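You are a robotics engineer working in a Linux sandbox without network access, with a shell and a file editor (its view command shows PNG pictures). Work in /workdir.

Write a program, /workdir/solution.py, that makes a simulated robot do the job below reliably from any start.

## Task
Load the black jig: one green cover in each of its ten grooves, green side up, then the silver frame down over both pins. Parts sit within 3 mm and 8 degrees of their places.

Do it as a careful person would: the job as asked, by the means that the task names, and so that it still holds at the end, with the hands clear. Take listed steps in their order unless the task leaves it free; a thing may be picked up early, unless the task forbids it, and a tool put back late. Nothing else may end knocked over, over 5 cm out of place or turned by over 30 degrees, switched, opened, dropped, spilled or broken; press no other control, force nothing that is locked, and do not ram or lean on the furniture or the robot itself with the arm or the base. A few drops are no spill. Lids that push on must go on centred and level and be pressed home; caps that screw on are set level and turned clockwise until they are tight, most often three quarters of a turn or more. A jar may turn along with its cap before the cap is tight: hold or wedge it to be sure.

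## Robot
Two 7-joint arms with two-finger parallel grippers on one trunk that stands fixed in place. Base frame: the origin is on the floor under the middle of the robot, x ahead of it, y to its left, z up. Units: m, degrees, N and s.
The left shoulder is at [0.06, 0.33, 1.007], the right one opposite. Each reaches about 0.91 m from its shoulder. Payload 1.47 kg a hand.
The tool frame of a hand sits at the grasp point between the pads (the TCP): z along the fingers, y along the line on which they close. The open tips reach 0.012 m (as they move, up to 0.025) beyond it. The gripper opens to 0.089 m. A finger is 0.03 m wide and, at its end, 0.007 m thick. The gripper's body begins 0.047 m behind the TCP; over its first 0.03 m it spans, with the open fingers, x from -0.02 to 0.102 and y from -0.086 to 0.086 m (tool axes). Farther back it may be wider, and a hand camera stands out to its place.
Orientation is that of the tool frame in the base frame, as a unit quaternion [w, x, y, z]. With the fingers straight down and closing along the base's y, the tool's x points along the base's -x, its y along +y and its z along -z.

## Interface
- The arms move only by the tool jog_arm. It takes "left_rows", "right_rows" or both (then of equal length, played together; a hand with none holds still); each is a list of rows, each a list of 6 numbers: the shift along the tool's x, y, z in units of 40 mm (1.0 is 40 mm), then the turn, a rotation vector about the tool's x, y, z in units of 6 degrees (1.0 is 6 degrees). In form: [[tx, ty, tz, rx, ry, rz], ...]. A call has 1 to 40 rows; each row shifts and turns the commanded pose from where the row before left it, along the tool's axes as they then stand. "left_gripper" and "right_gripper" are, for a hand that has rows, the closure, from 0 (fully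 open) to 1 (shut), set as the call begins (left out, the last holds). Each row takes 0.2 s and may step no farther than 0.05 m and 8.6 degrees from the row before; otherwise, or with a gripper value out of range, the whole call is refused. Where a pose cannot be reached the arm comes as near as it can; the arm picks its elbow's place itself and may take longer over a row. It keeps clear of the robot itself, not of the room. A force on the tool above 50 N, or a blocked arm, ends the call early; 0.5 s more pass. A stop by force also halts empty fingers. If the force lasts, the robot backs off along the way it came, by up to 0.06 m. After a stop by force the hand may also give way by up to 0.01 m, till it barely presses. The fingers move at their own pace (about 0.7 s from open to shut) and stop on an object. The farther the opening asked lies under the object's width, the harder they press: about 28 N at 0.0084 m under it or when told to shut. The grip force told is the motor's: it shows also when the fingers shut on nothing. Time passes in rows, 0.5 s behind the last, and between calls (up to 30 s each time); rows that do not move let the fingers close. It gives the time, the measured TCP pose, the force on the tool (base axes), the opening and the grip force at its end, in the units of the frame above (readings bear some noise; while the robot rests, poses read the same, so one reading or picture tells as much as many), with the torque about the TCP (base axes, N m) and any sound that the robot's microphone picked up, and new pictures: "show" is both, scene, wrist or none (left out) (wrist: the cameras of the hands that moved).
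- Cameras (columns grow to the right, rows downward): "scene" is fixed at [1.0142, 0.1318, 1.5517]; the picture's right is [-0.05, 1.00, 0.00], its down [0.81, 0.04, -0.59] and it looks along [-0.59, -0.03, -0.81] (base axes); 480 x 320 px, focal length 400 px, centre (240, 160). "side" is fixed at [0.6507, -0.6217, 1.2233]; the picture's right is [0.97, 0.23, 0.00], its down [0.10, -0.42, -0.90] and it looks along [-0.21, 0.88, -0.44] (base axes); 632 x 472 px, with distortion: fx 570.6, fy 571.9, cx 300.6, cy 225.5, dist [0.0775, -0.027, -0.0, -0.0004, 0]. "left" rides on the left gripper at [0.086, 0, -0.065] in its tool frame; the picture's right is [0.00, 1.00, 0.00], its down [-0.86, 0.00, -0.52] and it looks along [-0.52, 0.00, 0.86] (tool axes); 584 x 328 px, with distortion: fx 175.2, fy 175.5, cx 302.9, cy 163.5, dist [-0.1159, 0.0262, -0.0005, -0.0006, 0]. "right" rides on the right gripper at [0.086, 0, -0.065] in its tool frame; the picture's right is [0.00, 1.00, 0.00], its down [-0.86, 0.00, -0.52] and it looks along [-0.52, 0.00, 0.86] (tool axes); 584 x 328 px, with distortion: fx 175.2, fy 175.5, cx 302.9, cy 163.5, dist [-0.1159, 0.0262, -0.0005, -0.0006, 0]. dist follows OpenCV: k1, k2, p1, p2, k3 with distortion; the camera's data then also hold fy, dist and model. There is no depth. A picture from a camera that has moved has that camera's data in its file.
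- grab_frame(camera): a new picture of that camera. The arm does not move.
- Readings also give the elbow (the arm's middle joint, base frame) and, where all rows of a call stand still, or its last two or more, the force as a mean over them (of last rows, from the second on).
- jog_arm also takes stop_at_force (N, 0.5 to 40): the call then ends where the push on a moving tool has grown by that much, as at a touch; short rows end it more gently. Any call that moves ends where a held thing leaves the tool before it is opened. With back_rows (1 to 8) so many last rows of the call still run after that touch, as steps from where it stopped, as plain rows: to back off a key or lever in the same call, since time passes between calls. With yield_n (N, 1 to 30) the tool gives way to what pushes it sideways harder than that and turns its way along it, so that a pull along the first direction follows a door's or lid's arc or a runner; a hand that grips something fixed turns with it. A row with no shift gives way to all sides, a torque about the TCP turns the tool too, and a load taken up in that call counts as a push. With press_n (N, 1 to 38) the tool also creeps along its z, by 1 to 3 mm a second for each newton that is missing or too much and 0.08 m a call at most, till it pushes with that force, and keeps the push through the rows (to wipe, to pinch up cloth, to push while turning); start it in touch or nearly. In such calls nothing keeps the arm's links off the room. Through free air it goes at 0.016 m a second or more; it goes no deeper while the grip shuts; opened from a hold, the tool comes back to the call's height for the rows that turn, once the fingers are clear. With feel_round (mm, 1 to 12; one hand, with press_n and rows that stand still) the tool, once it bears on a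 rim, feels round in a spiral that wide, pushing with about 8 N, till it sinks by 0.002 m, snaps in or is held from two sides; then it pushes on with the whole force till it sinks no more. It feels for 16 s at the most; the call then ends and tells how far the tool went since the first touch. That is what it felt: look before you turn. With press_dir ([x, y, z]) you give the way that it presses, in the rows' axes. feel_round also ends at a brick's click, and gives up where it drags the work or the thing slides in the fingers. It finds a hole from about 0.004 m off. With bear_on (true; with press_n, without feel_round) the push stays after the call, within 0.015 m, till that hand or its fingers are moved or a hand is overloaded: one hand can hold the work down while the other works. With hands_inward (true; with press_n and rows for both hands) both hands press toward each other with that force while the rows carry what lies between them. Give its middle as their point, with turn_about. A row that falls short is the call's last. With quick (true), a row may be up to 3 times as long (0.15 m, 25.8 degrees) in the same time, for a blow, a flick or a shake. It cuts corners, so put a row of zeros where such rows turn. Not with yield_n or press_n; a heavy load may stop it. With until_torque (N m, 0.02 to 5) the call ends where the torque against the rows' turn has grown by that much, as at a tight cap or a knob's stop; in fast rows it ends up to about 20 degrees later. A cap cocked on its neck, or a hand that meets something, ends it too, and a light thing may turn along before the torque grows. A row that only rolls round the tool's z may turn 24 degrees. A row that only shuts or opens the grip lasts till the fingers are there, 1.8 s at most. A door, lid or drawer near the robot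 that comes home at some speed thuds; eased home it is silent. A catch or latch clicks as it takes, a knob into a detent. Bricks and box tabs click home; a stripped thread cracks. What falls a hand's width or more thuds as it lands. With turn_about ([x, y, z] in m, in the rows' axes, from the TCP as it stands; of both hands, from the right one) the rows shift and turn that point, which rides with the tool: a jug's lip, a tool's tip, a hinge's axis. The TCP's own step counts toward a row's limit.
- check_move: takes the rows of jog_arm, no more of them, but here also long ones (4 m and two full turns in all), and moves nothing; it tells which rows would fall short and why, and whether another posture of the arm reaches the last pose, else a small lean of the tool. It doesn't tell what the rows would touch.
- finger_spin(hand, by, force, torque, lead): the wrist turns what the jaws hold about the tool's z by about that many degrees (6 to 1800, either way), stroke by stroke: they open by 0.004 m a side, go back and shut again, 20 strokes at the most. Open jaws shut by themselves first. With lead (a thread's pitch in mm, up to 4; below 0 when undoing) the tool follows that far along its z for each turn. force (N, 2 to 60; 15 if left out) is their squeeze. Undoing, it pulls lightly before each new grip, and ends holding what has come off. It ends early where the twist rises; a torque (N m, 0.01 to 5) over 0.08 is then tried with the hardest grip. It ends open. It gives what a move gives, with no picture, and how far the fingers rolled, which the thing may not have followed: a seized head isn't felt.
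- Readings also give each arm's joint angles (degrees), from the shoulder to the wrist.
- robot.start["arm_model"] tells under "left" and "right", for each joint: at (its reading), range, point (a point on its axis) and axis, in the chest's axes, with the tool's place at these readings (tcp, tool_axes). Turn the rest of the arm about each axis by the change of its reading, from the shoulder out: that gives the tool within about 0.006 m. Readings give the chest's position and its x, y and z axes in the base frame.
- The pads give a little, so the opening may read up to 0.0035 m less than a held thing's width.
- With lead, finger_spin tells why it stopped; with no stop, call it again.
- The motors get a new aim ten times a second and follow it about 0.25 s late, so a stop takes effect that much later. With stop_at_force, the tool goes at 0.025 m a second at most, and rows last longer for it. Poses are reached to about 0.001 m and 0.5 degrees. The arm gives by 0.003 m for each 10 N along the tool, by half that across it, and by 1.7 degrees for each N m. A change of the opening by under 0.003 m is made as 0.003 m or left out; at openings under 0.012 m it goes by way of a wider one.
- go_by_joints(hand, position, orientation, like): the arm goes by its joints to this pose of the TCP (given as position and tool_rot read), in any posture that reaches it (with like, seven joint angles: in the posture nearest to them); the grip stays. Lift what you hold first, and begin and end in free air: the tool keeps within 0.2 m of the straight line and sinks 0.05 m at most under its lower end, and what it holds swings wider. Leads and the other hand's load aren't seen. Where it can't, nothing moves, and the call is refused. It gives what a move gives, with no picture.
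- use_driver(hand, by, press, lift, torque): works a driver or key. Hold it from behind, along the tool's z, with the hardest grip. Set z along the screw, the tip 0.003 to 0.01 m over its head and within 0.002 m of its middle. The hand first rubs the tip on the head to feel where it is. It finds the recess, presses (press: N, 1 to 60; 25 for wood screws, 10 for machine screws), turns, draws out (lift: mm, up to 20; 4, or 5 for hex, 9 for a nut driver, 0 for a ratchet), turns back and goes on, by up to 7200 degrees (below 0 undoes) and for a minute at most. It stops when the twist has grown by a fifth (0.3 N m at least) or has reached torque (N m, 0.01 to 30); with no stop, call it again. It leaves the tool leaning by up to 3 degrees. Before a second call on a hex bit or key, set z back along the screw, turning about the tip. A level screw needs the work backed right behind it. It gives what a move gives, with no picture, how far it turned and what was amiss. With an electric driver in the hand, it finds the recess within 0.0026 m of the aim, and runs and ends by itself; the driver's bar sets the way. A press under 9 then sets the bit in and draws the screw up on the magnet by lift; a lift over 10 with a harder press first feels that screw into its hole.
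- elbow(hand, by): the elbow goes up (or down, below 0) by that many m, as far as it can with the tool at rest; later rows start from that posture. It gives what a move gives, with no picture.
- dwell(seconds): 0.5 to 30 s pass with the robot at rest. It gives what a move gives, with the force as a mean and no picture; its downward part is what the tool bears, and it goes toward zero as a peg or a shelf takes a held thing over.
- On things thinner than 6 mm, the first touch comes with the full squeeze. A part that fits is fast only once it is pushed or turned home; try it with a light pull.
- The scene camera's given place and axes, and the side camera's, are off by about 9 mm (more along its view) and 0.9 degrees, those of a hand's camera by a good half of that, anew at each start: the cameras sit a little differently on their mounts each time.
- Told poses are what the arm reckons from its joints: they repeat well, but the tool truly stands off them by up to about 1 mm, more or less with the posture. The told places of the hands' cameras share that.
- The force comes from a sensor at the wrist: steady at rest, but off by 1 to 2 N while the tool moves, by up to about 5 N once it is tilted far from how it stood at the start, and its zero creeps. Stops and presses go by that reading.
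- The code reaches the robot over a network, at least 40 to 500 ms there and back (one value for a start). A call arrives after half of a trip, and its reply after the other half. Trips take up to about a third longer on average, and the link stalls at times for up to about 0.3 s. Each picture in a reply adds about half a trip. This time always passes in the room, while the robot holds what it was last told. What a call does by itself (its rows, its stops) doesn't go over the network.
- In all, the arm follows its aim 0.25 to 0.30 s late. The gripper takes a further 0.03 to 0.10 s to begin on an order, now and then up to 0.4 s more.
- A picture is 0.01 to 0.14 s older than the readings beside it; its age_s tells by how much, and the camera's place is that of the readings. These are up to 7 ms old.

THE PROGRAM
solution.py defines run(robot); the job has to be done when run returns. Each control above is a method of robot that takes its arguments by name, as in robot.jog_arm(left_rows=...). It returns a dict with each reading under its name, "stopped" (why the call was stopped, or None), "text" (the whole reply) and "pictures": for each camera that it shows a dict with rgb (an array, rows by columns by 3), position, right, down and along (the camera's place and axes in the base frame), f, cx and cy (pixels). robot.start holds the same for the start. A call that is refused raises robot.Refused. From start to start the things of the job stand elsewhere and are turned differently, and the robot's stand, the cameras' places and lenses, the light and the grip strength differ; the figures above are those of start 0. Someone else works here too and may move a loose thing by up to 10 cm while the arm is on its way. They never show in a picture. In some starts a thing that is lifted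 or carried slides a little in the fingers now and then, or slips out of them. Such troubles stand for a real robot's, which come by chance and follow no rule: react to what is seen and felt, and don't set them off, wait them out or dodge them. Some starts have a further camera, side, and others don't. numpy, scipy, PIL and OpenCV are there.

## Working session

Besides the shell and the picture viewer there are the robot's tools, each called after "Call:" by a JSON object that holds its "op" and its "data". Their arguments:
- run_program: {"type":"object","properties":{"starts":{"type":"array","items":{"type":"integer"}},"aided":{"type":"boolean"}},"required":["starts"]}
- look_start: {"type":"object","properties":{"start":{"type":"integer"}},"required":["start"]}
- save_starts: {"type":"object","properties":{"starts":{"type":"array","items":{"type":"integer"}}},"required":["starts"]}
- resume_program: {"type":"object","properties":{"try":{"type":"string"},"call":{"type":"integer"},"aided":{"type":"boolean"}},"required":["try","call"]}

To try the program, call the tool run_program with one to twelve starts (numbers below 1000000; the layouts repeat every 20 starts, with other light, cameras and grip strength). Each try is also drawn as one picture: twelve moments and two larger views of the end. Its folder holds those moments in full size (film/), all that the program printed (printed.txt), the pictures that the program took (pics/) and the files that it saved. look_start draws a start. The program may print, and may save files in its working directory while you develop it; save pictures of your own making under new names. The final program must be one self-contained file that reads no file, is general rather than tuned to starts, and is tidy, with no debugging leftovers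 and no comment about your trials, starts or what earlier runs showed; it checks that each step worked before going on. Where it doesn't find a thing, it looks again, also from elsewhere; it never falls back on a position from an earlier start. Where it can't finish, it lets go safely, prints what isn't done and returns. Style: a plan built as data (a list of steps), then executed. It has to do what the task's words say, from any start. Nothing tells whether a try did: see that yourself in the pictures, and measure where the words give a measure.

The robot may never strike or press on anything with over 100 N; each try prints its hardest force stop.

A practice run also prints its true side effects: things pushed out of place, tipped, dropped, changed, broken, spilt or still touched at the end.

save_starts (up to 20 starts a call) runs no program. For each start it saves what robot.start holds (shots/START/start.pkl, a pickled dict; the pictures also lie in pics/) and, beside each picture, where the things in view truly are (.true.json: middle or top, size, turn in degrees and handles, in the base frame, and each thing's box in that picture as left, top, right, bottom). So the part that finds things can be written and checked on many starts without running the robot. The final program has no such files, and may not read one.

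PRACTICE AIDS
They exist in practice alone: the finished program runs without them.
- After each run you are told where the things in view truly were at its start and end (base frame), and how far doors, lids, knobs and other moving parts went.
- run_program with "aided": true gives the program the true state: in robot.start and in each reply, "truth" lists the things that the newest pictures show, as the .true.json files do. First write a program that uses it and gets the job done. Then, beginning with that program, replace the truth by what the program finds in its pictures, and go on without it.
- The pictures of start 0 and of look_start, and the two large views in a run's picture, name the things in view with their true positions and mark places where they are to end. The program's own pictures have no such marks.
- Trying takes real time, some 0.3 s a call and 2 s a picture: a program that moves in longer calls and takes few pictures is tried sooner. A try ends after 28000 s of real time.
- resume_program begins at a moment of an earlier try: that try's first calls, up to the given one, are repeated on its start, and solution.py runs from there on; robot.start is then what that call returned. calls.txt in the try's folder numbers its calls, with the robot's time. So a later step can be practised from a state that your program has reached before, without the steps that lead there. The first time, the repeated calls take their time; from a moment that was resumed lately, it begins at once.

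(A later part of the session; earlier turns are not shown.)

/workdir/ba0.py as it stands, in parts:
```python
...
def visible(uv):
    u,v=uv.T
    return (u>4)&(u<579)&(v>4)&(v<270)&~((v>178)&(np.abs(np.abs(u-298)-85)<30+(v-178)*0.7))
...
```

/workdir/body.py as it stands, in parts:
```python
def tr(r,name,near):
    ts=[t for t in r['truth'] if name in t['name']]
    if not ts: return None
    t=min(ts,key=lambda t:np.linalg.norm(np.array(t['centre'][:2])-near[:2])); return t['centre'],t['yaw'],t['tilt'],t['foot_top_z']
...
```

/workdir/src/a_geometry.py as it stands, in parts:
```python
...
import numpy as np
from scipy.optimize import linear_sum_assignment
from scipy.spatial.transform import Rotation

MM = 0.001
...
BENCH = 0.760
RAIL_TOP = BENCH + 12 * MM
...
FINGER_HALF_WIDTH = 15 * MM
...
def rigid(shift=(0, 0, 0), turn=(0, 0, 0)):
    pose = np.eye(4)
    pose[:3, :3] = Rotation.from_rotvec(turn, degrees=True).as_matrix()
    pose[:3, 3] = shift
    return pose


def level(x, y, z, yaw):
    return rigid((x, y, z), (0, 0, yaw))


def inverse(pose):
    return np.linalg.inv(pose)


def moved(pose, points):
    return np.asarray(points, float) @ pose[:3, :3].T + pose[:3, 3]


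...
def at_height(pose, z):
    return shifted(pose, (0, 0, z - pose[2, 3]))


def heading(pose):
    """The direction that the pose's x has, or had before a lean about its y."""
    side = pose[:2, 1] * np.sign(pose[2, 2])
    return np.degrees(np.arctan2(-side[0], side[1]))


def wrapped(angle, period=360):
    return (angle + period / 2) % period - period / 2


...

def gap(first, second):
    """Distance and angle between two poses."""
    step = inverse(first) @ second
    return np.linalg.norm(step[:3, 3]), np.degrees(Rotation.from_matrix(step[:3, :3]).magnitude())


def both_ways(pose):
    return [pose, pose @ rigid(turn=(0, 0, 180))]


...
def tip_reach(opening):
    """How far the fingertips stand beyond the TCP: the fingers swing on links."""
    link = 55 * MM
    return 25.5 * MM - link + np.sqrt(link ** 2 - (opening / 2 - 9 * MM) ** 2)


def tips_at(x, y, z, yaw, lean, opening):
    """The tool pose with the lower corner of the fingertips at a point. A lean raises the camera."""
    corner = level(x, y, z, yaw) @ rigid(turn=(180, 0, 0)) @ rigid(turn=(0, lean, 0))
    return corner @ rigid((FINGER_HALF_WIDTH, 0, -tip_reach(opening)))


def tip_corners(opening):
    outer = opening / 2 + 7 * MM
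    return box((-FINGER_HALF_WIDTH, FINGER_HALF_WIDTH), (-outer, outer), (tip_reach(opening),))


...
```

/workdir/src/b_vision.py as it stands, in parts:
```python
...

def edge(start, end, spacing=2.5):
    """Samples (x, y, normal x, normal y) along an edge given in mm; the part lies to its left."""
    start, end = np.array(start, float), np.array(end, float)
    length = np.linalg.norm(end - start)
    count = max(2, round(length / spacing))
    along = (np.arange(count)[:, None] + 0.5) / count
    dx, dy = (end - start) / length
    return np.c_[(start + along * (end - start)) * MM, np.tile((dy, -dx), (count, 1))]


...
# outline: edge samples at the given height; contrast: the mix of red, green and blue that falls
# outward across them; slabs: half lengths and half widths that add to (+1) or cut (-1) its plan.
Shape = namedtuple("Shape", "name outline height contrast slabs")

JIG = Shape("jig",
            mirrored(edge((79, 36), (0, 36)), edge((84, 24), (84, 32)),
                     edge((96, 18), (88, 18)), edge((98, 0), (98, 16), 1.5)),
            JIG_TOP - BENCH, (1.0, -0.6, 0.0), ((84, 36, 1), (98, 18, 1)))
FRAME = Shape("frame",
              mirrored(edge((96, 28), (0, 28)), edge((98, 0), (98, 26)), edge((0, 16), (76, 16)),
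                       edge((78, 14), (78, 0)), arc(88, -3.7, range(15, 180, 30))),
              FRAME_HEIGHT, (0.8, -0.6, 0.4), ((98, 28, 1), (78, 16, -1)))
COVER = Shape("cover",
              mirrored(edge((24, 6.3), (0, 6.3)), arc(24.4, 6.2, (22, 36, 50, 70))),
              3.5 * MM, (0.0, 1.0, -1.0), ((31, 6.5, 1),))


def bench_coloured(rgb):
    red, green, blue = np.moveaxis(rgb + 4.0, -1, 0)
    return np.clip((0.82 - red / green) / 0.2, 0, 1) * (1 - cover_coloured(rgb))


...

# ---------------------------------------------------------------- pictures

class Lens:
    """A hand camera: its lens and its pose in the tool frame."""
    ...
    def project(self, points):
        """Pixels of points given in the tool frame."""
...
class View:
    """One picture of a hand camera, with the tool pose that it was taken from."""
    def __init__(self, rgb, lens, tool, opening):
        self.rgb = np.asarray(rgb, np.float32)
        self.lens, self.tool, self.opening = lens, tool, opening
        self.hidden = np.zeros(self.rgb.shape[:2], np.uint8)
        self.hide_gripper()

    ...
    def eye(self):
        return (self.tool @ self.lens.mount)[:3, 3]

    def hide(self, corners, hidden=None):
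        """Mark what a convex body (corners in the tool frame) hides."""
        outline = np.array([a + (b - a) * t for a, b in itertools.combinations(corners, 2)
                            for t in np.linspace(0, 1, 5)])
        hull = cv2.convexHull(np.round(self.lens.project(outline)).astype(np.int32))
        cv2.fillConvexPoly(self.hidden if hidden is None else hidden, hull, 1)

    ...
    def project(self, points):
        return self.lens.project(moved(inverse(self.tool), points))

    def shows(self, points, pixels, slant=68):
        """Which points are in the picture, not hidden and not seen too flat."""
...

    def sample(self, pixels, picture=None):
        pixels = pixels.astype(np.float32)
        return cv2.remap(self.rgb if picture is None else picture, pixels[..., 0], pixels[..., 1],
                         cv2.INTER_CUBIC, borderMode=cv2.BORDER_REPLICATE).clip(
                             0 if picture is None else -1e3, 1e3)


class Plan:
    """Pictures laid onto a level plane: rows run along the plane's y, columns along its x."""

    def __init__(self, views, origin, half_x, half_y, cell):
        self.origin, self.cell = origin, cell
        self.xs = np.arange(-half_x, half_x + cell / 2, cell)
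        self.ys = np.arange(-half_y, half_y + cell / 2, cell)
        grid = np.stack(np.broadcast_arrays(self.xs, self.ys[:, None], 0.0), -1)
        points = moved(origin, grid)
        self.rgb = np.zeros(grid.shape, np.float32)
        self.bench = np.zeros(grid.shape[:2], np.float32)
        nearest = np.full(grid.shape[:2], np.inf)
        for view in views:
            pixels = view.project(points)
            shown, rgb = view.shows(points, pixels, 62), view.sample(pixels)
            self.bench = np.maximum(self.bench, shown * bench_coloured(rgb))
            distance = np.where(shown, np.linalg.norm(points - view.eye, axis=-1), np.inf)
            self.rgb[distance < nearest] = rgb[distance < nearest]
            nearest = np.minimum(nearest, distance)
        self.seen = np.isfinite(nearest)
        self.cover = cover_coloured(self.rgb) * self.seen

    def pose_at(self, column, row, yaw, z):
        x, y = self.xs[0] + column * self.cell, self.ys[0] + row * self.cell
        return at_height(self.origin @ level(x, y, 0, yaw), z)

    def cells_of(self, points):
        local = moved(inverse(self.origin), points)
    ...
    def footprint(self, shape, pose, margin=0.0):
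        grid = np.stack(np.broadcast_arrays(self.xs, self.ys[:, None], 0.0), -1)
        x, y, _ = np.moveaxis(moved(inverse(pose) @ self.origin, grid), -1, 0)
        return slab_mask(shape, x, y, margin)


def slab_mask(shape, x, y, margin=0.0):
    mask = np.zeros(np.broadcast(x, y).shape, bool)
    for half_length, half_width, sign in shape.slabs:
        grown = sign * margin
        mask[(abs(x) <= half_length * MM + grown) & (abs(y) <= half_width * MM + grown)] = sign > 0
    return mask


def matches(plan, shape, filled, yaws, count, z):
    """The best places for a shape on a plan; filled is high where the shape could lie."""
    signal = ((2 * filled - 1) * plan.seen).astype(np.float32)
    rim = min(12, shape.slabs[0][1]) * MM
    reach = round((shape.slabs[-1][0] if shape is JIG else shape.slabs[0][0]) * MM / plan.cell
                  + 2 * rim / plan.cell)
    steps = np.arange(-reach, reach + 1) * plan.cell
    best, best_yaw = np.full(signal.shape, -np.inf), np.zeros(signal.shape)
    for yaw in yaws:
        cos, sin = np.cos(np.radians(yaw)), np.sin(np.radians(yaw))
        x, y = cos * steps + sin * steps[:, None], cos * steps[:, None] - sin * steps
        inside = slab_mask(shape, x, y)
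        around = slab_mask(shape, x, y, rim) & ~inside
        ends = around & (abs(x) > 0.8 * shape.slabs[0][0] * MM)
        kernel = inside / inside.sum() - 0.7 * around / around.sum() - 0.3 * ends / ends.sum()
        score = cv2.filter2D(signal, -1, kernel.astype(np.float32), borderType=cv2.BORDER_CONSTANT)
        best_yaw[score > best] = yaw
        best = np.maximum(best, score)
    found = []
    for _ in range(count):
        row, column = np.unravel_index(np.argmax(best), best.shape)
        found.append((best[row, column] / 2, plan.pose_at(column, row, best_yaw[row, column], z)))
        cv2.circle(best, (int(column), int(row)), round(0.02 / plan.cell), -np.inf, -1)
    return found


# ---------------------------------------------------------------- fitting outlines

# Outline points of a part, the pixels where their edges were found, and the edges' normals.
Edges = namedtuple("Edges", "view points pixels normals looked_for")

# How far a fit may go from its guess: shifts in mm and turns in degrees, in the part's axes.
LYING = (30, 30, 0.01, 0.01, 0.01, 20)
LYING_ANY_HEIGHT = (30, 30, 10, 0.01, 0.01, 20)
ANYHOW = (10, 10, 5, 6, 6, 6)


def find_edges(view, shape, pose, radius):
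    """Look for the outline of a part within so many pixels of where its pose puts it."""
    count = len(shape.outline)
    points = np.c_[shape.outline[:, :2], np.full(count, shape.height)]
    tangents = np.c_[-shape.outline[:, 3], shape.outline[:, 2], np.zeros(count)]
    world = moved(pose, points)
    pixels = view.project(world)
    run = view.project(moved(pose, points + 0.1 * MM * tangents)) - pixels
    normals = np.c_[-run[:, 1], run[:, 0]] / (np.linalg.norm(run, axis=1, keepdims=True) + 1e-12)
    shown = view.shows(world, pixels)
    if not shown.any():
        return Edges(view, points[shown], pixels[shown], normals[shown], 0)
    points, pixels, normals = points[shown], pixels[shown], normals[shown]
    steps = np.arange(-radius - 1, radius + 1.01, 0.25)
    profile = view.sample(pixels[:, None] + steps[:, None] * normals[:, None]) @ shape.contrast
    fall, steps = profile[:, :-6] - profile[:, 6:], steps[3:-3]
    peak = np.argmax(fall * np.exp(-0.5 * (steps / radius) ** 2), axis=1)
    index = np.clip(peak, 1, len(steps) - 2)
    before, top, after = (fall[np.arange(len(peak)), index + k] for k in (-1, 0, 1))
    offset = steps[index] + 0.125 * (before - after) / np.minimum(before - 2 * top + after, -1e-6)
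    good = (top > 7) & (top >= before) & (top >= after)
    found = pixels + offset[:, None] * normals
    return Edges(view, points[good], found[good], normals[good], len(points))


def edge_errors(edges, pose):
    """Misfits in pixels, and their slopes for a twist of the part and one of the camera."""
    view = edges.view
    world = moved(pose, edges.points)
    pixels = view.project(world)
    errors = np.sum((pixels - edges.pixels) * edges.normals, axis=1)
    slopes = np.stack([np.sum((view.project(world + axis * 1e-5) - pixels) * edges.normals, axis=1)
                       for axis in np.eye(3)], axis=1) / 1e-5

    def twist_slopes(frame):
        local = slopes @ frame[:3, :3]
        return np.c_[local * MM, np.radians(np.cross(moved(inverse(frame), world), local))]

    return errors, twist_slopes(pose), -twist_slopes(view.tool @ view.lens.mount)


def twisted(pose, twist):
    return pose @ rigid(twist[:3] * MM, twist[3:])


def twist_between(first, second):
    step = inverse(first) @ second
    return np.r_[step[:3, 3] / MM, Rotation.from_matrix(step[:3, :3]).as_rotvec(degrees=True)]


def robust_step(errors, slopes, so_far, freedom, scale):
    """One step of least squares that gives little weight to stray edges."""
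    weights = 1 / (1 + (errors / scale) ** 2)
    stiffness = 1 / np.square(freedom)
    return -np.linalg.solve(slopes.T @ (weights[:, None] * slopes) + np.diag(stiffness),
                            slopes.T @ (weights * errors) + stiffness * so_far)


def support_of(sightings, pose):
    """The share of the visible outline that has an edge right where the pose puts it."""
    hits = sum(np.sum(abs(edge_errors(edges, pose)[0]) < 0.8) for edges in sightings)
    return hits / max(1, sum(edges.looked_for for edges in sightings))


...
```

View /workdir/m.png

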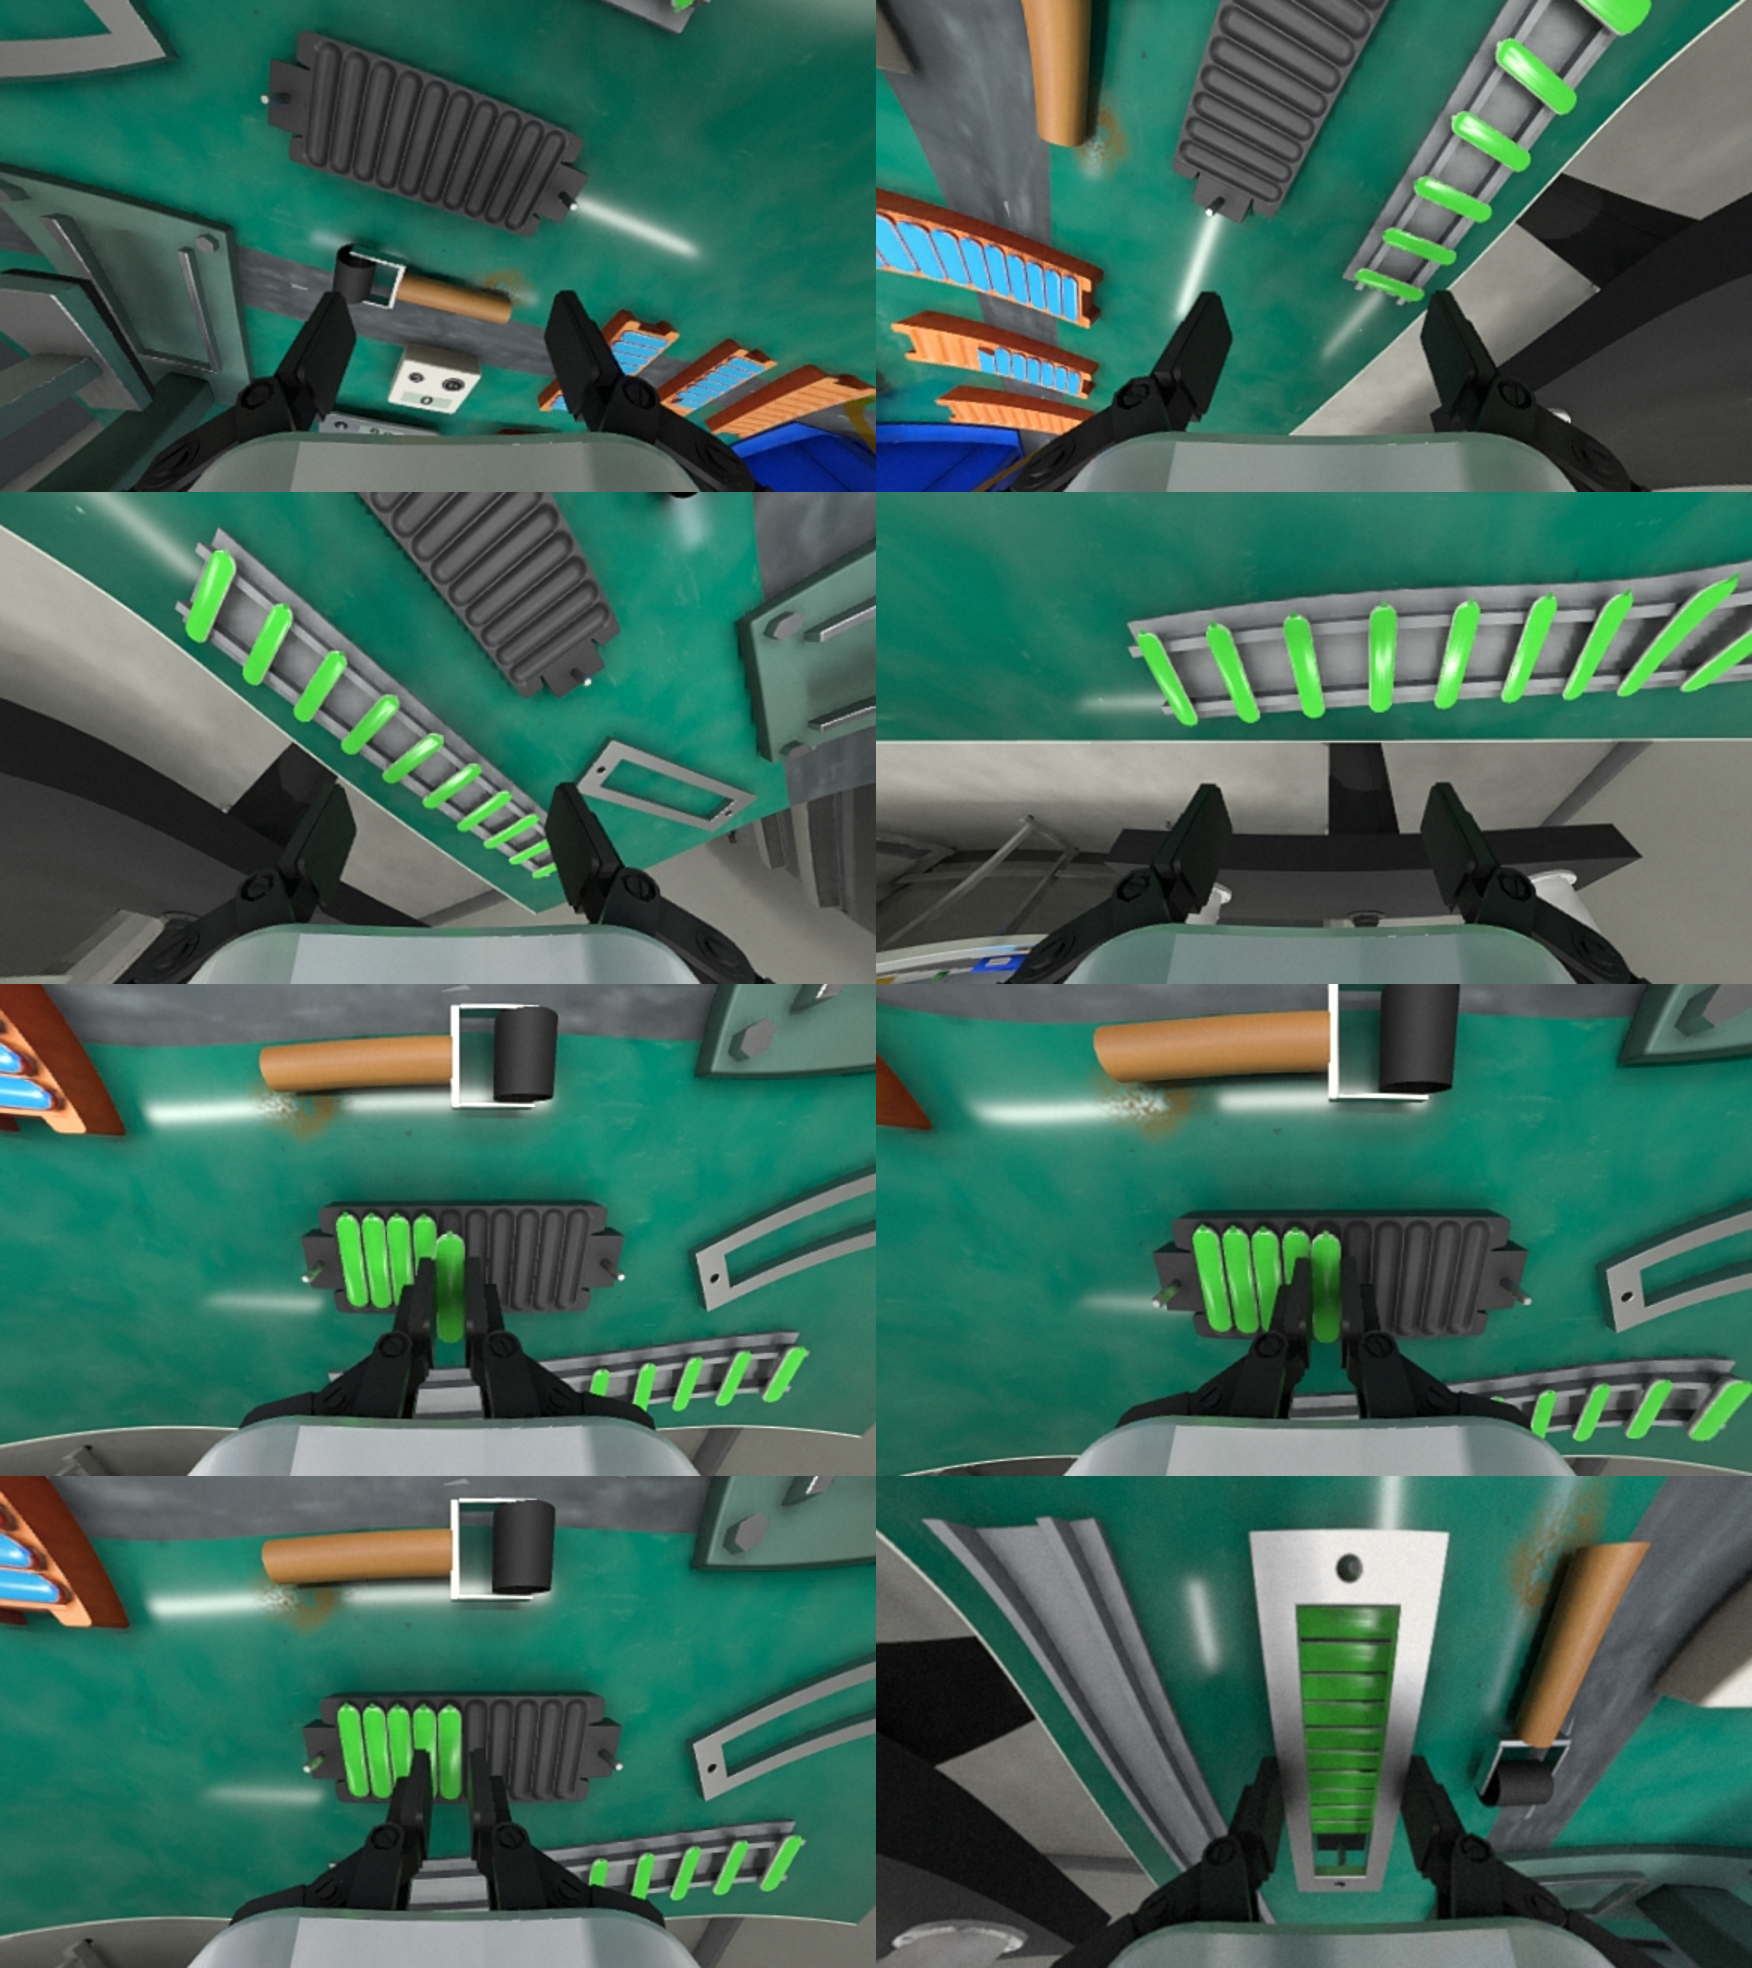

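```bash
cd /workdir; python - <<'EOF'
import re
a=open('src/a_geometry.py').read()
a=a.replace("from scipy.optimize import linear_sum_assignment\n","")
old=a[a.index("def tips_at("):a.index("def tip_corners")]
new='''def tool_for(corner, lean, opening):
    """The tool pose that has the fingertips' lower corner at a pose whose x points to the camera.

    A lean raises the camera.
    """
    return (corner @ rigid(turn=(180, 0, 0)) @ rigid(turn=(0, lean, 0))
            @ rigid((FINGER_HALF_WIDTH, 0, -tip_reach(opening))))


'''
a=a.replace(old,new)
old=a[a.index("def gap("):a.index("def both_ways")]
new='''def twisted(pose, twist):
    """The pose after a shift (mm) and a turn (degrees) in its own axes."""
    return pose @ rigid(twist[:3] * MM, twist[3:])


def twist_between(first, second):
    step = inverse(first) @ second
    return np.r_[step[:3, 3] / MM, Rotation.from_matrix(step[:3, :3]).as_rotvec(degrees=True)]


def is_near(first, second, distance, angle):
    twist = twist_between(first, second)
    return np.linalg.norm(twist[:3]) * MM <= distance and np.linalg.norm(twist[3:]) <= angle


def apart(first, second):
    """The distance between two poses, seen from above."""
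    return np.linalg.norm(first[:2, 3] - second[:2, 3])


'''
a=a.replace(old,new)
open('src/a_geometry.py','w').write(a)

b=open('src/b_vision.py').read()
old=b[b.index("def twisted("):b.index("def robust_step")]
b=b.replace(old,'')
old=b[b.index("# Outline points of a part"):b.index("# How far a fit")]
b=b.replace(old,'''# Which outline samples a view shows, at which of them an edge was found, and where it was found.
Edges = namedtuple("Edges", "view shown found points pixels normals")

''')
old=b[b.index("    shown = view.shows(world, pixels)\n"):b.index("def edge_errors")]
b=b.replace(old,'''    steps = np.arange(-radius - 1, radius + 1.01, 0.25)
    profile = view.sample(pixels[:, None] + steps[:, None] * normals[:, None]) @ shape.contrast
    fall, steps = profile[:, :-6] - profile[:, 6:], steps[3:-3]
    peak = np.argmax(fall * np.exp(-0.5 * (steps / radius) ** 2), axis=1).clip(1, len(steps) - 2)
    before, top, after = (fall[np.arange(count), peak + k] for k in (-1, 0, 1))
    offset = steps[peak] + 0.125 * (before - after) / np.minimum(before - 2 * top + after, -1e-6)
    shown = view.shows(world, pixels)
    found = shown & (top > 7) & (top >= before) & (top >= after)
    pixels = pixels + offset[:, None] * normals
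    return Edges(view, shown, found, points[found], pixels[found], normals[found])


''')
old=b[b.index("def support_of"):]
b=b.replace(old,'''# support: the share of the visible outline that lies on edges; shown: the share that is visible.
# Each is counted for the part's sides and for its ends, and the worse one is kept.
Fit = namedtuple("Fit", "pose support shown")


def judged(shape, sightings, pose):
    shown = np.array([edges.shown for edges in sightings])
    hits = np.array([edges.found for edges in sightings])
    hits[hits] = np.concatenate([abs(edge_errors(edges, pose)[0]) < 0.8 for edges in sightings])
    ends = abs(shape.outline[:, 2]) > 0.6
    support = min(hits[:, group].sum() / max(1, shown[:, group].sum()) for group in (ends, ~ends))
    return Fit(pose, support, min(shown.any(axis=0)[group].mean() for group in (ends, ~ends)))


def fit(views, shape, guess, freedom=LYING, radius=6):
    """The pose near a guess at which a part's outline lies on the edges in the pictures."""
    pose = guess
    for reach in [radius] + [r for r in (10, 7, 5, 4, 3) if r < radius] + [2, 2]:
        sightings = [find_edges(view, shape, pose, reach) for view in views]
        for _ in range(3):
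            terms = [edge_errors(edges, pose) for edges in sightings]
            errors, slopes = (np.concatenate([term[k] for term in terms]) for k in (0, 1))
            so_far = twist_between(guess, pose)
            pose = twisted(pose, robust_step(errors, slopes, so_far, freedom, 0.25 * reach))
    return judged(shape, sightings, pose)


def is_sure(found, support=0.45, shown=0.3):
    return found.support >= support and found.shown >= shown


def search(view, shape, around, half_size, z=BENCH):
    """The pose of the jig or the frame anywhere near a place, or None."""
    plan = Plan([view], at_height(around, z + shape.height), *half_size, 2 * MM)
    fits = [fit([view], shape, guess, LYING_ANY_HEIGHT)
            for guess in matches(plan, shape, 1 - plan.bench, 4, 0.3, z)]
    fits = [found for found in fits if is_sure(found, 0.5, 0.45) and abs(found.pose[2, 3] - z) < 16 * MM]
    return max(fits, key=lambda found: found.support).pose if fits else None


def search_covers(view, around, half_size, taken):
    """The poses of the covers near a place, leaving out those at the taken poses."""
    plan = Plan([view], at_height(around, RAIL_TOP + COVER.height), *half_size, 1.5 * MM)
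    for pose in taken:
        plan.cover[plan.footprint(COVER, pose, 3 * MM)] = 0
    fits = [fit([view], COVER, guess, LYING, 4) for guess in matches(plan, COVER, plan.cover, 14, 0.5, RAIL_TOP)]
    return [found.pose for found in fits if is_sure(found, 0.3, 0.7)]


def calibrate_mount(lens, shape, seen):
    """Solve for the camera's pose on the tool from a part that lies on the bench.

    seen holds views from several sides, each with the pose that fits it alone.
    Returns the part's pose and the misfit of the worst view in pixels.
    """
    told, guess = lens.mount, at_height(seen[0][1], BENCH)
    sightings = [find_edges(view, shape, pose, 2) for view, pose in seen]
    pose = guess
    for scale in (8, 4, 2, 1, 0.5, 0.5, 0.5):
        terms = [edge_errors(edges, pose) for edges in sightings]
        errors, by_part, by_camera = (np.concatenate([term[k] for term in terms]) for k in range(3))
        so_far = np.r_[twist_between(guess, pose), twist_between(told, lens.mount)]
        step = robust_step(errors, np.c_[by_part, by_camera], so_far, LYING + MOUNT_PLAY, scale)
        pose, lens.mount = twisted(pose, step[:6]), twisted(lens.mount, step[6:])
    return pose, max(np.median(abs(edge_errors(edges, pose)[0])) for edges in sightings)

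''')
b=b.replace("ANYHOW = (10, 10, 5, 6, 6, 6)\n","ANYHOW = (10, 10, 5, 6, 6, 6)\nMOUNT_PLAY = (4, 4, 4, 0.3, 0.3, 0.3)\n")
old=b[b.index("def matches("):b.index("# ---------------------------------------------------------------- fitting")]
b=b.replace(old,'''def matches(plan, shape, filled, count, least, z):
    """The best poses for a shape on a plan; filled is high where the shape could lie."""
    signal = ((2 * filled - 1) * plan.seen).astype(np.float32)
    half_length = max(slab[0] for slab in shape.slabs) * MM
    rim = min(12, shape.slabs[0][1]) * MM
    reach = round((half_length + 2 * rim) / plan.cell)
    steps = np.arange(-reach, reach + 1) * plan.cell
    best, best_yaw = np.full(signal.shape, -np.inf), np.zeros(signal.shape)
    for yaw in range(0, 180, 3):
        cos, sin = np.cos(np.radians(yaw)), np.sin(np.radians(yaw))
        x, y = cos * steps + sin * steps[:, None], cos * steps[:, None] - sin * steps
        inside = slab_mask(shape, x, y)
        around = slab_mask(shape, x, y, rim) & ~inside
        ends = around & (abs(x) > 0.75 * half_length)
        kernel = inside / inside.sum() - 0.7 * around / around.sum() - 0.3 * ends / ends.sum()
        score = cv2.filter2D(signal, -1, kernel.astype(np.float32) / 2, borderType=cv2.BORDER_CONSTANT)
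        best_yaw[score > best] = yaw
        best = np.maximum(best, score)
    found = []
    while len(found) < count and best.max() >= least:
        row, column = np.unravel_index(np.argmax(best), best.shape)
        found.append(plan.pose_at(column, row, best_yaw[row, column], z))
        best[plan.footprint(COVER, found[-1], 4 * MM if shape is COVER else 15 * MM)] = -np.inf
    return found


''')
b=b.replace('''    def sample(self, pixels, picture=None):
        pixels = pixels.astype(np.float32)
        return cv2.remap(self.rgb if picture is None else picture, pixels[..., 0], pixels[..., 1],
                         cv2.INTER_CUBIC, borderMode=cv2.BORDER_REPLICATE).clip(
                             0 if picture is None else -1e3, 1e3)
''','''    def sample(self, pixels):
        u, v = np.moveaxis(pixels.astype(np.float32), -1, 0)
        return cv2.remap(self.rgb, u, v, cv2.INTER_CUBIC, borderMode=cv2.BORDER_REPLICATE).clip(0, 255)
''')
b=b.replace('''    def hide(self, corners, hidden=None):''','''    def hide(self, corners):''').replace("self.hidden if hidden is None else hidden","self.hidden")
open('src/b_vision.py','w').write(b)
EOF
cat > t_vis.py <<'EOF'
exec(open('src/a_geometry.py').read()+open('src/b_vision.py').read())
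import pickle,json,time,sys
from PIL import Image
def tool_of(d,h):
    q=d[h+'_tool_rot']; T=np.eye(4); T[:3,:3]=Rotation.from_quat([q[1],q[2],q[3],q[0]]).as_matrix(); T[:3,3]=d[h+'_position']; return T
def truth(s):
    d=pickle.load(open(f'shots/{s}/start.pkl','rb'))
    al={}
    for c in d['pictures']:
        for t in json.load(open(f'shots/{s}/pics/000_{c}.true.json'))['things']: al[t['name'],tuple(t.get('centre',[0]))]=t
    return d,list(al.values())
if __name__=='__main__':
  for s in range(20):
    d,T=truth(s); tr={t['name']:t for t in T}
    out=f'{s}'
    for h in('left','right'):
      v=View(d['pictures'][h]['rgb'],Lens(d['pictures'][h],tool_of(d,h)),tool_of(d,h),0.0888)
      for sh,n in((JIG,'black grooved jig'),(FRAME,'hold-down frame')):
        t0=time.time(); f=search(v,sh,level(0.66,0.03,0,0),(0.3,0.52))
        out+=f' | {sh.name} '+('None' if f is None else f"{np.round((f[:3,3]-[*tr[n]['centre'][:2],BENCH])*1e3)} {wrapped(heading(f)-tr[n]['yaw'],180):.1f}")
      t0=time.time(); out+=f" covers {len(search_covers(v,level(0.62,0.03,0,0),(0.27,0.52),[]))} {time.time()-t0:.1f}s"
    print(out)
EOF
python t_vis.py
```

```text
0 | jig [-17.   2.  10.] -0.3 | frame [-8.  3. -3.] -0.5 covers 10 1.9s | jig [-139. -210.  -10.] -18.7 | frame [1. 1. 3.] 0.8 covers 9 1.9s
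1 | jig [-8. -4. 10.] -1.3 | frame [-12.  -3.   7.] -1.2 covers 10 1.8s | jig [ 3. -4.  1.] -0.3 | frame [ 3.  1. -2.] -0.7 covers 10 1.7s
2 | jig [-9.  1.  5.] 0.2 | frame [ 1.  0. -3.] -0.1 covers 10 1.8s | jig [-7.  2.  0.] 0.8 | frame [-2.  4. -2.] 0.1 covers 10 1.8s
3 | jig [-11.  -0.   9.] -0.6 | frame [-5.  1. -2.] -0.1 covers 10 1.8s | jig None | frame [-8. -4. -9.] 0.6 covers 8 1.5s
4 | jig [ -94. -236.  -12.] -0.8 | frame [-5.  9.  4.] 0.2 covers 10 1.7s | jig [-8. -6. 11.] 0.5 | frame [-6. -4.  9.] -0.1 covers 10 1.6s
5 | jig [-6. -8.  6.] 2.3 | frame [-7. -6. 10.] 1.8 covers 8 1.6s | jig [-5. -3.  4.] -0.5 | frame [ 1.  1. -5.] -0.2 covers 4 1.5s
6 | jig [-10.   2.   3.] 1.0 | frame None covers 9 1.5s | jig [-133. -158.   -7.] -1.5 | frame [-4. -3.  5.] 1.1 covers 8 1.5s
7 | jig [ 0.  1. -2.] 0.1 | frame [ 1.  1. -4.] -0.0 covers 10 1.5s | jig None | frame [-2. -5.  2.] 0.6 covers 4 1.5s
8 | jig [-5.  2.  4.] 0.6 | frame [-4.  4.  3.] 0.8 covers 8 1.5s | jig [-12.  -7.   8.] 0.7 | frame [-11.  -5.   7.] 0.3 covers 0 1.2s
9 | jig [-10.  -1.  14.] -1.0 | frame [-3. -6.  3.] -0.5 covers 10 1.6s | jig [-5. -5.  0.] 0.0 | frame [-3. -5. -0.] -0.2 covers 10 1.5s
10 | jig [-2. -1. -5.] -0.4 | frame [-3. -1. -7.] -0.2 covers 10 1.4s | jig [-5. -1.  3.] 0.4 | frame [-6. -1.  2.] 0.0 covers 10 1.5s
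11 | jig [-8. -2. -9.] 0.8 | frame None covers 9 1.5s | jig [-2. -3.  3.] -0.3 | frame [ 0. -1.  1.] -0.3 covers 10 1.4s
12 | jig [-10.   4.  -1.] 0.2 | frame None covers 10 1.5s | jig None | frame [-9. -5.  5.] 0.1 covers 9 1.5s
13 | jig [-138. -168.  -15.] -14.1 | frame [-17.   4.   9.] -0.4 covers 10 1.6s | jig [-4. -3.  8.] -0.5 | frame [-6. -2.  6.] -0.5 covers 10 1.6s
14 | jig [-152. -143.  -14.] -0.5 | frame [-11.  13.   1.] -1.1 covers 10 1.6s | jig [ 1. -6. -1.] -0.3 | frame [ 5. -4. -6.] -0.3 covers 0 1.3s
15 | jig [-9. -9.  5.] -1.5 | frame [-6. -4. -3.] -0.9 covers 7 1.3s | jig [-0. -7.  1.] -1.1 | frame [-1. -3. -3.] -1.1 covers 1 1.2s
16 | jig [-5.  7.  5.] -0.1 | frame [-4.  7.  1.] -0.4 covers 6 1.3s | jig [-1. -7. -6.] -0.2 | frame [-0. -5. -4.] -0.4 covers 5 1.4s
17 | jig None | frame [-5.  2. -5.] -1.0 covers 10 1.4s | jig [-7. -2.  8.] -0.2 | frame [-3.  0.  3.] -0.6 covers 10 1.5s
18 | jig [-111.   43.  -10.] -0.5 | frame None covers 8 1.5s | jig [-122.   19.  -11.] -1.0 | frame [-8. -6. -0.] -0.8 covers 8 1.5s
19 | jig [-11.   7.   0.] 0.1 | frame [-4.  9. -5.] 0.8 covers 10 1.6s | jig [-6. -4.  0.] -0.3 | frame [-2.  2. -4.] 0.6 covers 0 1.4s
```

```bash
cd /workdir; cat > t_col.py <<'EOF'
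from t_vis import *
for s in range(20):
    d,T=truth(s); tr={t['name']:t for t in T}
    for h in('left','right'):
      v=View(d['pictures'][h]['rgb'],Lens(d['pictures'][h],tool_of(d,h)),tool_of(d,h),0.0888)
      plan=Plan([v],level(0.62,0.03,0.776,0),0.27,0.52,1.5*MM)
      out=f'{s} {h}'
      b=np.median(plan.rgb[(plan.bench>0.9)],axis=0); out+=f' bench {b.round()}'
      j=tr['black grooved jig']; m=plan.footprint(JIG,level(*j['centre'],j['yaw']),-10*MM)&plan.seen
      if m.sum()>20: out+=f' jig {np.median(plan.rgb[m],axis=0).round()}'
      if 'ribbed cover rest' in tr:
        j=tr['ribbed cover rest']; m=plan.footprint(JIG,level(*j['centre'],j['yaw']),-10*MM)&plan.seen
        if m.sum()>20:
          c=plan.rgb[m]; k=c[:,1]-c[:,2]
          out+=f' rest {np.median(c[k<np.percentile(k,45)],axis=0).round()} cov {np.median(c[k>np.percentile(k,88)],axis=0).round()}'
      ms=matches(plan,COVER,plan.cover,14,0.5,RAIL_TOP); fs=[fit([v],COVER,g,LYING,4) for g in ms]
      print(out,len(ms),np.round(sorted(f.support for f in fs),1)[:4])
EOF
python t_col.py
```

```text
0 left bench [ 32. 116. 102.] jig [72. 78. 84.] rest [ 96. 110. 112.] cov [ 86. 216.  87.] 10 [0.6 0.7 0.7 0.8]
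0 right bench [ 31. 113.  99.] jig [72. 70. 75.] rest [121. 122. 126.] cov [ 96. 209.  89.] 10 [0.6 0.7 0.8 0.8]
1 left bench [ 37. 126. 107.] jig [86. 85. 88.] rest [116. 122. 123.] cov [ 94. 224.  85.] 10 [0.6 0.8 0.8 0.8]
1 right bench [ 37. 128. 112.] jig [73. 75. 79.] rest [133. 139. 144.] cov [ 98. 227.  94.] 10 [0.5 0.5 0.6 0.6]
2 left bench [ 27. 104.  85.] jig [62. 64. 65.] rest [113. 118. 116.] cov [ 86. 198.  77.] 10 [0.5 0.6 0.7 0.7]
2 right bench [ 34. 120. 101.] jig [74. 76. 79.] rest [138. 141. 142.] cov [104. 228.  95.] 10 [0.6 0.6 0.7 0.8]
3 left bench [ 29. 107.  87.] jig [66. 67. 69.] rest [117. 122. 120.] cov [ 88. 216.  76.] 10 [0.6 0.6 0.7 0.7]
3 right bench [ 29. 101.  82.] jig [62. 74. 75.] rest [ 78. 113. 106.] cov [100. 210.  93.] 9 [0.4 0.4 0.4 0.5]
4 left bench [ 30. 112.  94.] jig [67. 69. 71.] rest [101. 108. 108.] cov [ 85. 206.  78.] 10 [0.5 0.5 0.6 0.6]
4 right bench [ 33. 113.  96.] jig [71. 71. 73.] rest [127. 129. 132.] cov [ 90. 209.  81.] 10 [0.5 0.7 0.7 0.8]
5 left bench [ 35. 125. 105.] jig [77. 77. 81.] rest [129. 133. 134.] cov [102. 218.  93.] 8 [0.8 0.8 0.8 0.8]
5 right bench [ 44. 146. 126.] jig [94. 93. 99.] rest [164. 168. 171.] cov [129. 250. 121.] 4 [0.2 0.6 0.6 0.7]
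6 left bench [ 37. 130. 109.] jig [75. 80. 85.] rest [125. 133. 130.] cov [110. 244. 100.] 8 [0.6 0.7 0.8 0.8]
6 right bench [ 31. 117. 101.] jig [74. 77. 82.] rest [122. 129. 130.] cov [103. 222.  99.] 8 [0.3 0.7 0.8 0.8]
7 left bench [ 26. 102.  91.] jig [61. 62. 67.] rest [ 95. 105. 111.] cov [ 77. 203.  77.] 10 [0.6 0.6 0.6 0.6]
7 right bench [ 27. 101.  93.] jig [60. 64. 71.] rest [109. 122. 134.] cov [ 85. 198.  95.] 4 [0.6 0.7 0.8 0.8]
8 left bench [ 38. 140. 120.] jig [79. 82. 87.] 8 [0.6 0.7 0.7 0.8]
8 right bench [ 44. 154. 131.] jig [ 96.  97. 101.] 0 []
9 left bench [ 28. 110.  88.] jig [64. 66. 66.] rest [131. 134. 129.] cov [ 97. 224.  83.] 10 [0.6 0.6 0.6 0.7]
9 right bench [ 31. 112.  88.] jig [71. 72. 70.] rest [125. 126. 119.] cov [102. 224.  84.] 10 [0.5 0.6 0.7 0.8]
10 left bench [ 28. 114.  94.] jig [67. 72. 74.] rest [129. 137. 136.] cov [ 88. 215.  80.] 10 [0.4 0.5 0.5 0.7]
10 right bench [ 27. 127. 112.] jig [71. 81. 88.] rest [131. 150. 160.] cov [ 96. 243. 105.] 10 [0.5 0.6 0.7 0.7]
11 left bench [ 29. 107.  94.] jig [61. 72. 77.] rest [ 96. 107. 110.] cov [ 82. 202.  81.] 10 [0.6 0.6 0.6 0.6]
11 right bench [ 39. 133. 116.] jig [84. 87. 92.] rest [139. 147. 152.] cov [107. 245. 105.] 10 [0.5 0.7 0.7 0.7]
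12 left bench [ 25. 100.  91.] jig [62. 68. 73.] rest [ 85. 102. 103.] cov [ 84. 191.  88.] 10 [0.3 0.5 0.5 0.6]
12 right bench [24. 99. 96.] jig [60. 65. 73.] rest [ 98. 112. 124.] cov [ 81. 198.  89.] 9 [0.7 0.8 0.8 0.8]
13 left bench [ 33. 125. 105.] jig [77. 81. 83.] rest [124. 134. 135.] cov [100. 234.  96.] 10 [0.6 0.7 0.7 0.8]
13 right bench [ 27. 103.  88.] jig [62. 63. 65.] rest [110. 117. 119.] cov [ 84. 200.  78.] 10 [0.7 0.8 0.8 0.8]
14 left bench [ 40. 142. 114.] jig [84. 88. 88.] rest [140. 150. 143.] cov [112. 250.  99.] 10 [0.5 0.5 0.7 0.8]
14 right bench [ 40. 145. 124.] jig [85. 90. 95.] rest [148. 156. 159.] cov [130. 249. 129.] 0 []
15 left bench [ 28. 120. 109.] jig [67. 74. 82.] rest [108. 124. 135.] cov [ 81. 209.  88.] 7 [0.6 0.6 0.7 0.8]
15 right bench [ 34. 122. 107.] jig [72. 76. 81.] rest [131. 142. 151.] cov [125. 222. 134.] 1 [0.7]
16 left bench [ 30. 121.  99.] jig [73. 71. 73.] rest [145. 143. 142.] cov [105. 225.  90.] 6 [0.7 0.7 0.7 0.8]
16 right bench [ 30. 121. 102.] jig [71. 75. 79.] rest [134. 140. 141.] cov [111. 224. 106.] 5 [0.5 0.5 0.7 0.8]
17 left bench [23. 95. 87.] jig [53. 59. 65.] rest [ 95. 110. 120.] cov [ 70. 190.  77.] 10 [0.6 0.7 0.7 0.7]
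17 right bench [22. 93. 87.] jig [53. 60. 67.] rest [ 95. 109. 123.] cov [ 69. 188.  79.] 10 [0.7 0.7 0.7 0.8]
18 left bench [23. 87. 73.] jig [57. 58. 58.] rest [95. 97. 97.] cov [ 74. 182.  64.] 8 [0.5 0.8 0.8 0.8]
18 right bench [24. 93. 84.] jig [56. 59. 60.] rest [102. 110. 106.] cov [ 93. 189.  87.] 8 [0.7 0.8 0.8 0.8]
19 left bench [ 33. 124. 105.] jig [71. 77. 79.] rest [117. 129. 131.] cov [ 99. 230.  95.] 10 [0.5 0.6 0.7 0.7]
19 right bench [ 35. 128. 109.] jig [74. 80. 83.] rest [137. 149. 153.] cov [107. 232. 108.] 0 []
```

```bash
cd /workdir; python - <<'EOF'
b=open('src/b_vision.py').read()
old=b[b.index("def bench_coloured"):b.index("# ---------------------------------------------------------------- pictures")]
b=b.replace(old,'''# Pictures are scaled so that the bench's green has this brightness.
BENCH_BRIGHTNESS = 120


def ramp(value, none, full):
    return np.clip((value - none) / (full - none), 0, 1)


def cover_coloured(rgb):
    red, green, blue = np.moveaxis(rgb, -1, 0)
    return ramp(2 * (green - np.maximum(red, blue)) / (green + BENCH_BRIGHTNESS), 0.26, 0.42)


def bench_coloured(rgb):
    red, green, blue = np.moveaxis(rgb + 4.0, -1, 0)
    return ramp(red / green, 0.82, 0.62) * ramp(blue / green, 1.25, 1.1) * (1 - cover_coloured(rgb))


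def jig_coloured(rgb):
    dark = ramp(rgb[..., 1] / BENCH_BRIGHTNESS, 1.0, 0.8)
    return np.maximum(dark * (1 - bench_coloured(rgb)), cover_coloured(rgb))


def frame_coloured(rgb):
    bright = ramp(rgb[..., 1] / BENCH_BRIGHTNESS, 0.55, 0.8)
    return bright * (1 - bench_coloured(rgb)) * (1 - cover_coloured(rgb))


''')
# move the colour functions ahead of the shapes
i=b.index("# Pictures are scaled"); j=b.index("# ---------------------------------------------------------------- pictures")
col=b[i:j]; b=b[:i]+b[j:]
b=b.replace("def edge(start",col+"def edge(start",1)
b=b.replace('''# outward across them; slabs: half lengths and half widths that add to (+1) or cut (-1) its plan.
Shape = namedtuple("Shape", "name outline height contrast slabs")''','''# outward across them; slabs: half lengths and half widths that add to (+1) or cut (-1) its plan;
# coloured: how well pixels fit the part.
Shape = namedtuple("Shape", "name outline height contrast slabs coloured")''')
b=b.replace("((84, 36, 1), (98, 18, 1)))","((84, 36, 1), (98, 18, 1)), jig_coloured)").replace("((98, 28, 1), (78, 16, -1)))","((98, 28, 1), (78, 16, -1)), frame_coloured)").replace("((31, 6.5, 1),))","((31, 6.5, 1),), cover_coloured)")
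b=b.replace('''        self.rgb = np.asarray(rgb, np.float32)
''','''        rgb = np.asarray(rgb, np.float32)
        bench = rgb[..., 1][bench_coloured(rgb) > 0.9]
        self.rgb = rgb * np.float32(BENCH_BRIGHTNESS / np.median(bench) if bench.size else 1)
''')
old=b[b.index("class Plan:"):b.index("def slab_mask")]
b=b.replace(old,'''class Plan:
    """A picture laid onto a level plane: rows run along the plane's y, columns along its x."""

    def __init__(self, view, origin, half_x, half_y, cell):
        xs, ys = (np.arange(-half, half + cell / 2, cell) for half in (half_x, half_y))
        self.origin, self.cell = origin, cell
        self.points = moved(origin, np.stack(np.broadcast_arrays(xs, ys[:, None], 0.0), -1))
        pixels = view.project(self.points)
        self.seen, self.rgb = view.shows(self.points, pixels, 62), view.sample(pixels)

    def footprint(self, shape, pose, margin=0.0):
        x, y, _ = np.moveaxis(moved(inverse(pose), self.points), -1, 0)
        return slab_mask(shape, x, y, margin)

    def share(self, coloured):
        """The share of what is seen that has a colour."""
        return coloured(self.rgb)[self.seen].sum() / max(1, self.seen.sum())


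''')
b=b.replace('''def matches(plan, shape, filled, count, least, z):
    """The best poses for a shape on a plan; filled is high where the shape could lie."""
    signal = ((2 * filled - 1) * plan.seen).astype(np.float32)''','''def matches(plan, shape, count, least, z):
    """The poses at which a shape fits the colours of a plan best."""
    signal = ((2 * shape.coloured(plan.rgb) - 1) * plan.seen).astype(np.float32)''')
b=b.replace('''        row, column = np.unravel_index(np.argmax(best), best.shape)
        found.append(plan.pose_at(column, row, best_yaw[row, column], z))
''','''        cell = np.unravel_index(np.argmax(best), best.shape)
        found.append(level(*plan.points[cell][:2], z, heading(plan.origin) + best_yaw[cell]))
''')
b=b.replace("plan = Plan([view], ","plan = Plan(view, ").replace("matches(plan, shape, 1 - plan.bench, 4, 0.3, z)","matches(plan, shape, 3, 0.45, z)").replace("matches(plan, COVER, plan.cover, 14, 0.5, RAIL_TOP)","matches(plan, COVER, 14, 0.5, RAIL_TOP)").replace("plan.cover[plan.footprint(COVER, pose, 3 * MM)] = 0","plan.rgb[plan.footprint(COVER, pose, 3 * MM)] = 0")
open('src/b_vision.py','w').write(b)
EOF
python t_vis.py
```

```text
0 | jig [-17.   2.  10.] -0.3 | frame [-7.  2. -4.] -0.4 covers 10 1.4s | jig None | frame [1. 1. 3.] 0.8 covers 9 1.5s
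1 | jig [-8. -4. 10.] -1.3 | frame [-12.  -3.   7.] -1.2 covers 10 1.4s | jig [ 3. -4.  1.] -0.3 | frame [ 3.  1. -3.] -0.7 covers 10 1.4s
2 | jig [-10.   2.   6.] 0.1 | frame [ 1.  0. -3.] -0.1 covers 9 1.4s | jig [-7.  2.  0.] 0.8 | frame [-2.  4. -2.] 0.1 covers 10 1.5s
3 | jig [-11.   0.   9.] -0.6 | frame [-5.  1. -2.] -0.1 covers 10 1.4s | jig None | frame [-8. -4. -9.] 0.5 covers 8 1.4s
4 | jig [ -94. -237.  -13.] -0.9 | frame [-5.  9.  4.] 0.2 covers 10 1.4s | jig [-8. -6. 11.] 0.5 | frame [-6. -4.  9.] -0.1 covers 10 1.5s
5 | jig [-6. -8.  6.] 2.3 | frame [-7. -5. 11.] 1.8 covers 10 1.5s | jig [-5. -3.  3.] -0.6 | frame [ 1.  1. -5.] -0.3 covers 10 1.5s
6 | jig [-9.  2.  2.] 1.1 | frame None covers 9 1.6s | jig None | frame [-4. -3.  5.] 1.1 covers 8 1.4s
7 | jig [ 0.  1. -2.] 0.0 | frame [ 2.  1. -5.] -0.0 covers 10 1.5s | jig [-6. -7.  2.] 0.8 | frame [-2. -5.  2.] 0.6 covers 10 1.5s
8 | jig [-5.  2.  4.] 0.6 | frame [-4.  4.  3.] 0.8 covers 10 1.5s | jig [-12.  -7.   8.] 0.8 | frame [-11.  -5.   7.] 0.3 covers 10 1.5s
9 | jig [-10.  -1.  15.] -1.1 | frame [-3. -6.  3.] -0.4 covers 10 1.5s | jig [-6. -5.  1.] 0.1 | frame [-3. -5. -1.] -0.3 covers 10 1.6s
10 | jig [-1. -1. -5.] -0.5 | frame [-3. -1. -7.] -0.2 covers 10 1.5s | jig [-5. -1.  3.] 0.4 | frame [-6. -1.  2.] -0.0 covers 10 1.5s
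11 | jig [-8. -2. -8.] 0.8 | frame None covers 9 1.7s | jig [-2. -3.  3.] -0.3 | frame [ 0. -1.  1.] -0.3 covers 10 1.6s
12 | jig [-10.   4.  -1.] 0.2 | frame None covers 10 1.4s | jig None | frame [-9. -5.  5.] 0.1 covers 9 1.5s
13 | jig [-137. -208.  -13.] -14.1 | frame [-16.   2.   8.] -0.3 covers 10 1.5s | jig [-4. -3.  8.] -0.5 | frame [-6. -2.  5.] -0.5 covers 10 1.4s
14 | jig [-20.   7.  12.] -0.0 | frame [-11.  13.   0.] -1.1 covers 10 1.5s | jig [ 1. -6. -1.] -0.2 | frame [ 5. -4. -6.] -0.3 covers 10 1.5s
15 | jig [-8. -9.  4.] -1.3 | frame [-6. -4. -3.] -0.9 covers 10 1.5s | jig [-0. -6.  1.] -1.0 | frame [-1. -3. -3.] -1.1 covers 7 1.6s
16 | jig [-5.  7.  5.] -0.1 | frame [-4.  7.  1.] -0.4 covers 8 1.6s | jig [-0. -7. -6.] -0.3 | frame [-0. -5. -4.] -0.4 covers 10 1.6s
17 | jig None | frame [-4.  1. -5.] -1.0 covers 10 1.6s | jig [-8. -2.  8.] -0.1 | frame [-4.  0.  3.] -0.6 covers 10 1.3s
18 | jig None | frame None covers 8 1.3s | jig None | frame [-8. -6. -0.] -0.8 covers 8 1.3s
19 | jig [-11.   7.   0.] 0.1 | frame [-4.  9. -5.] 0.8 covers 10 1.3s | jig [-6. -4.  0.] -0.3 | frame [-2.  2. -4.] 0.6 covers 10 1.4s
```

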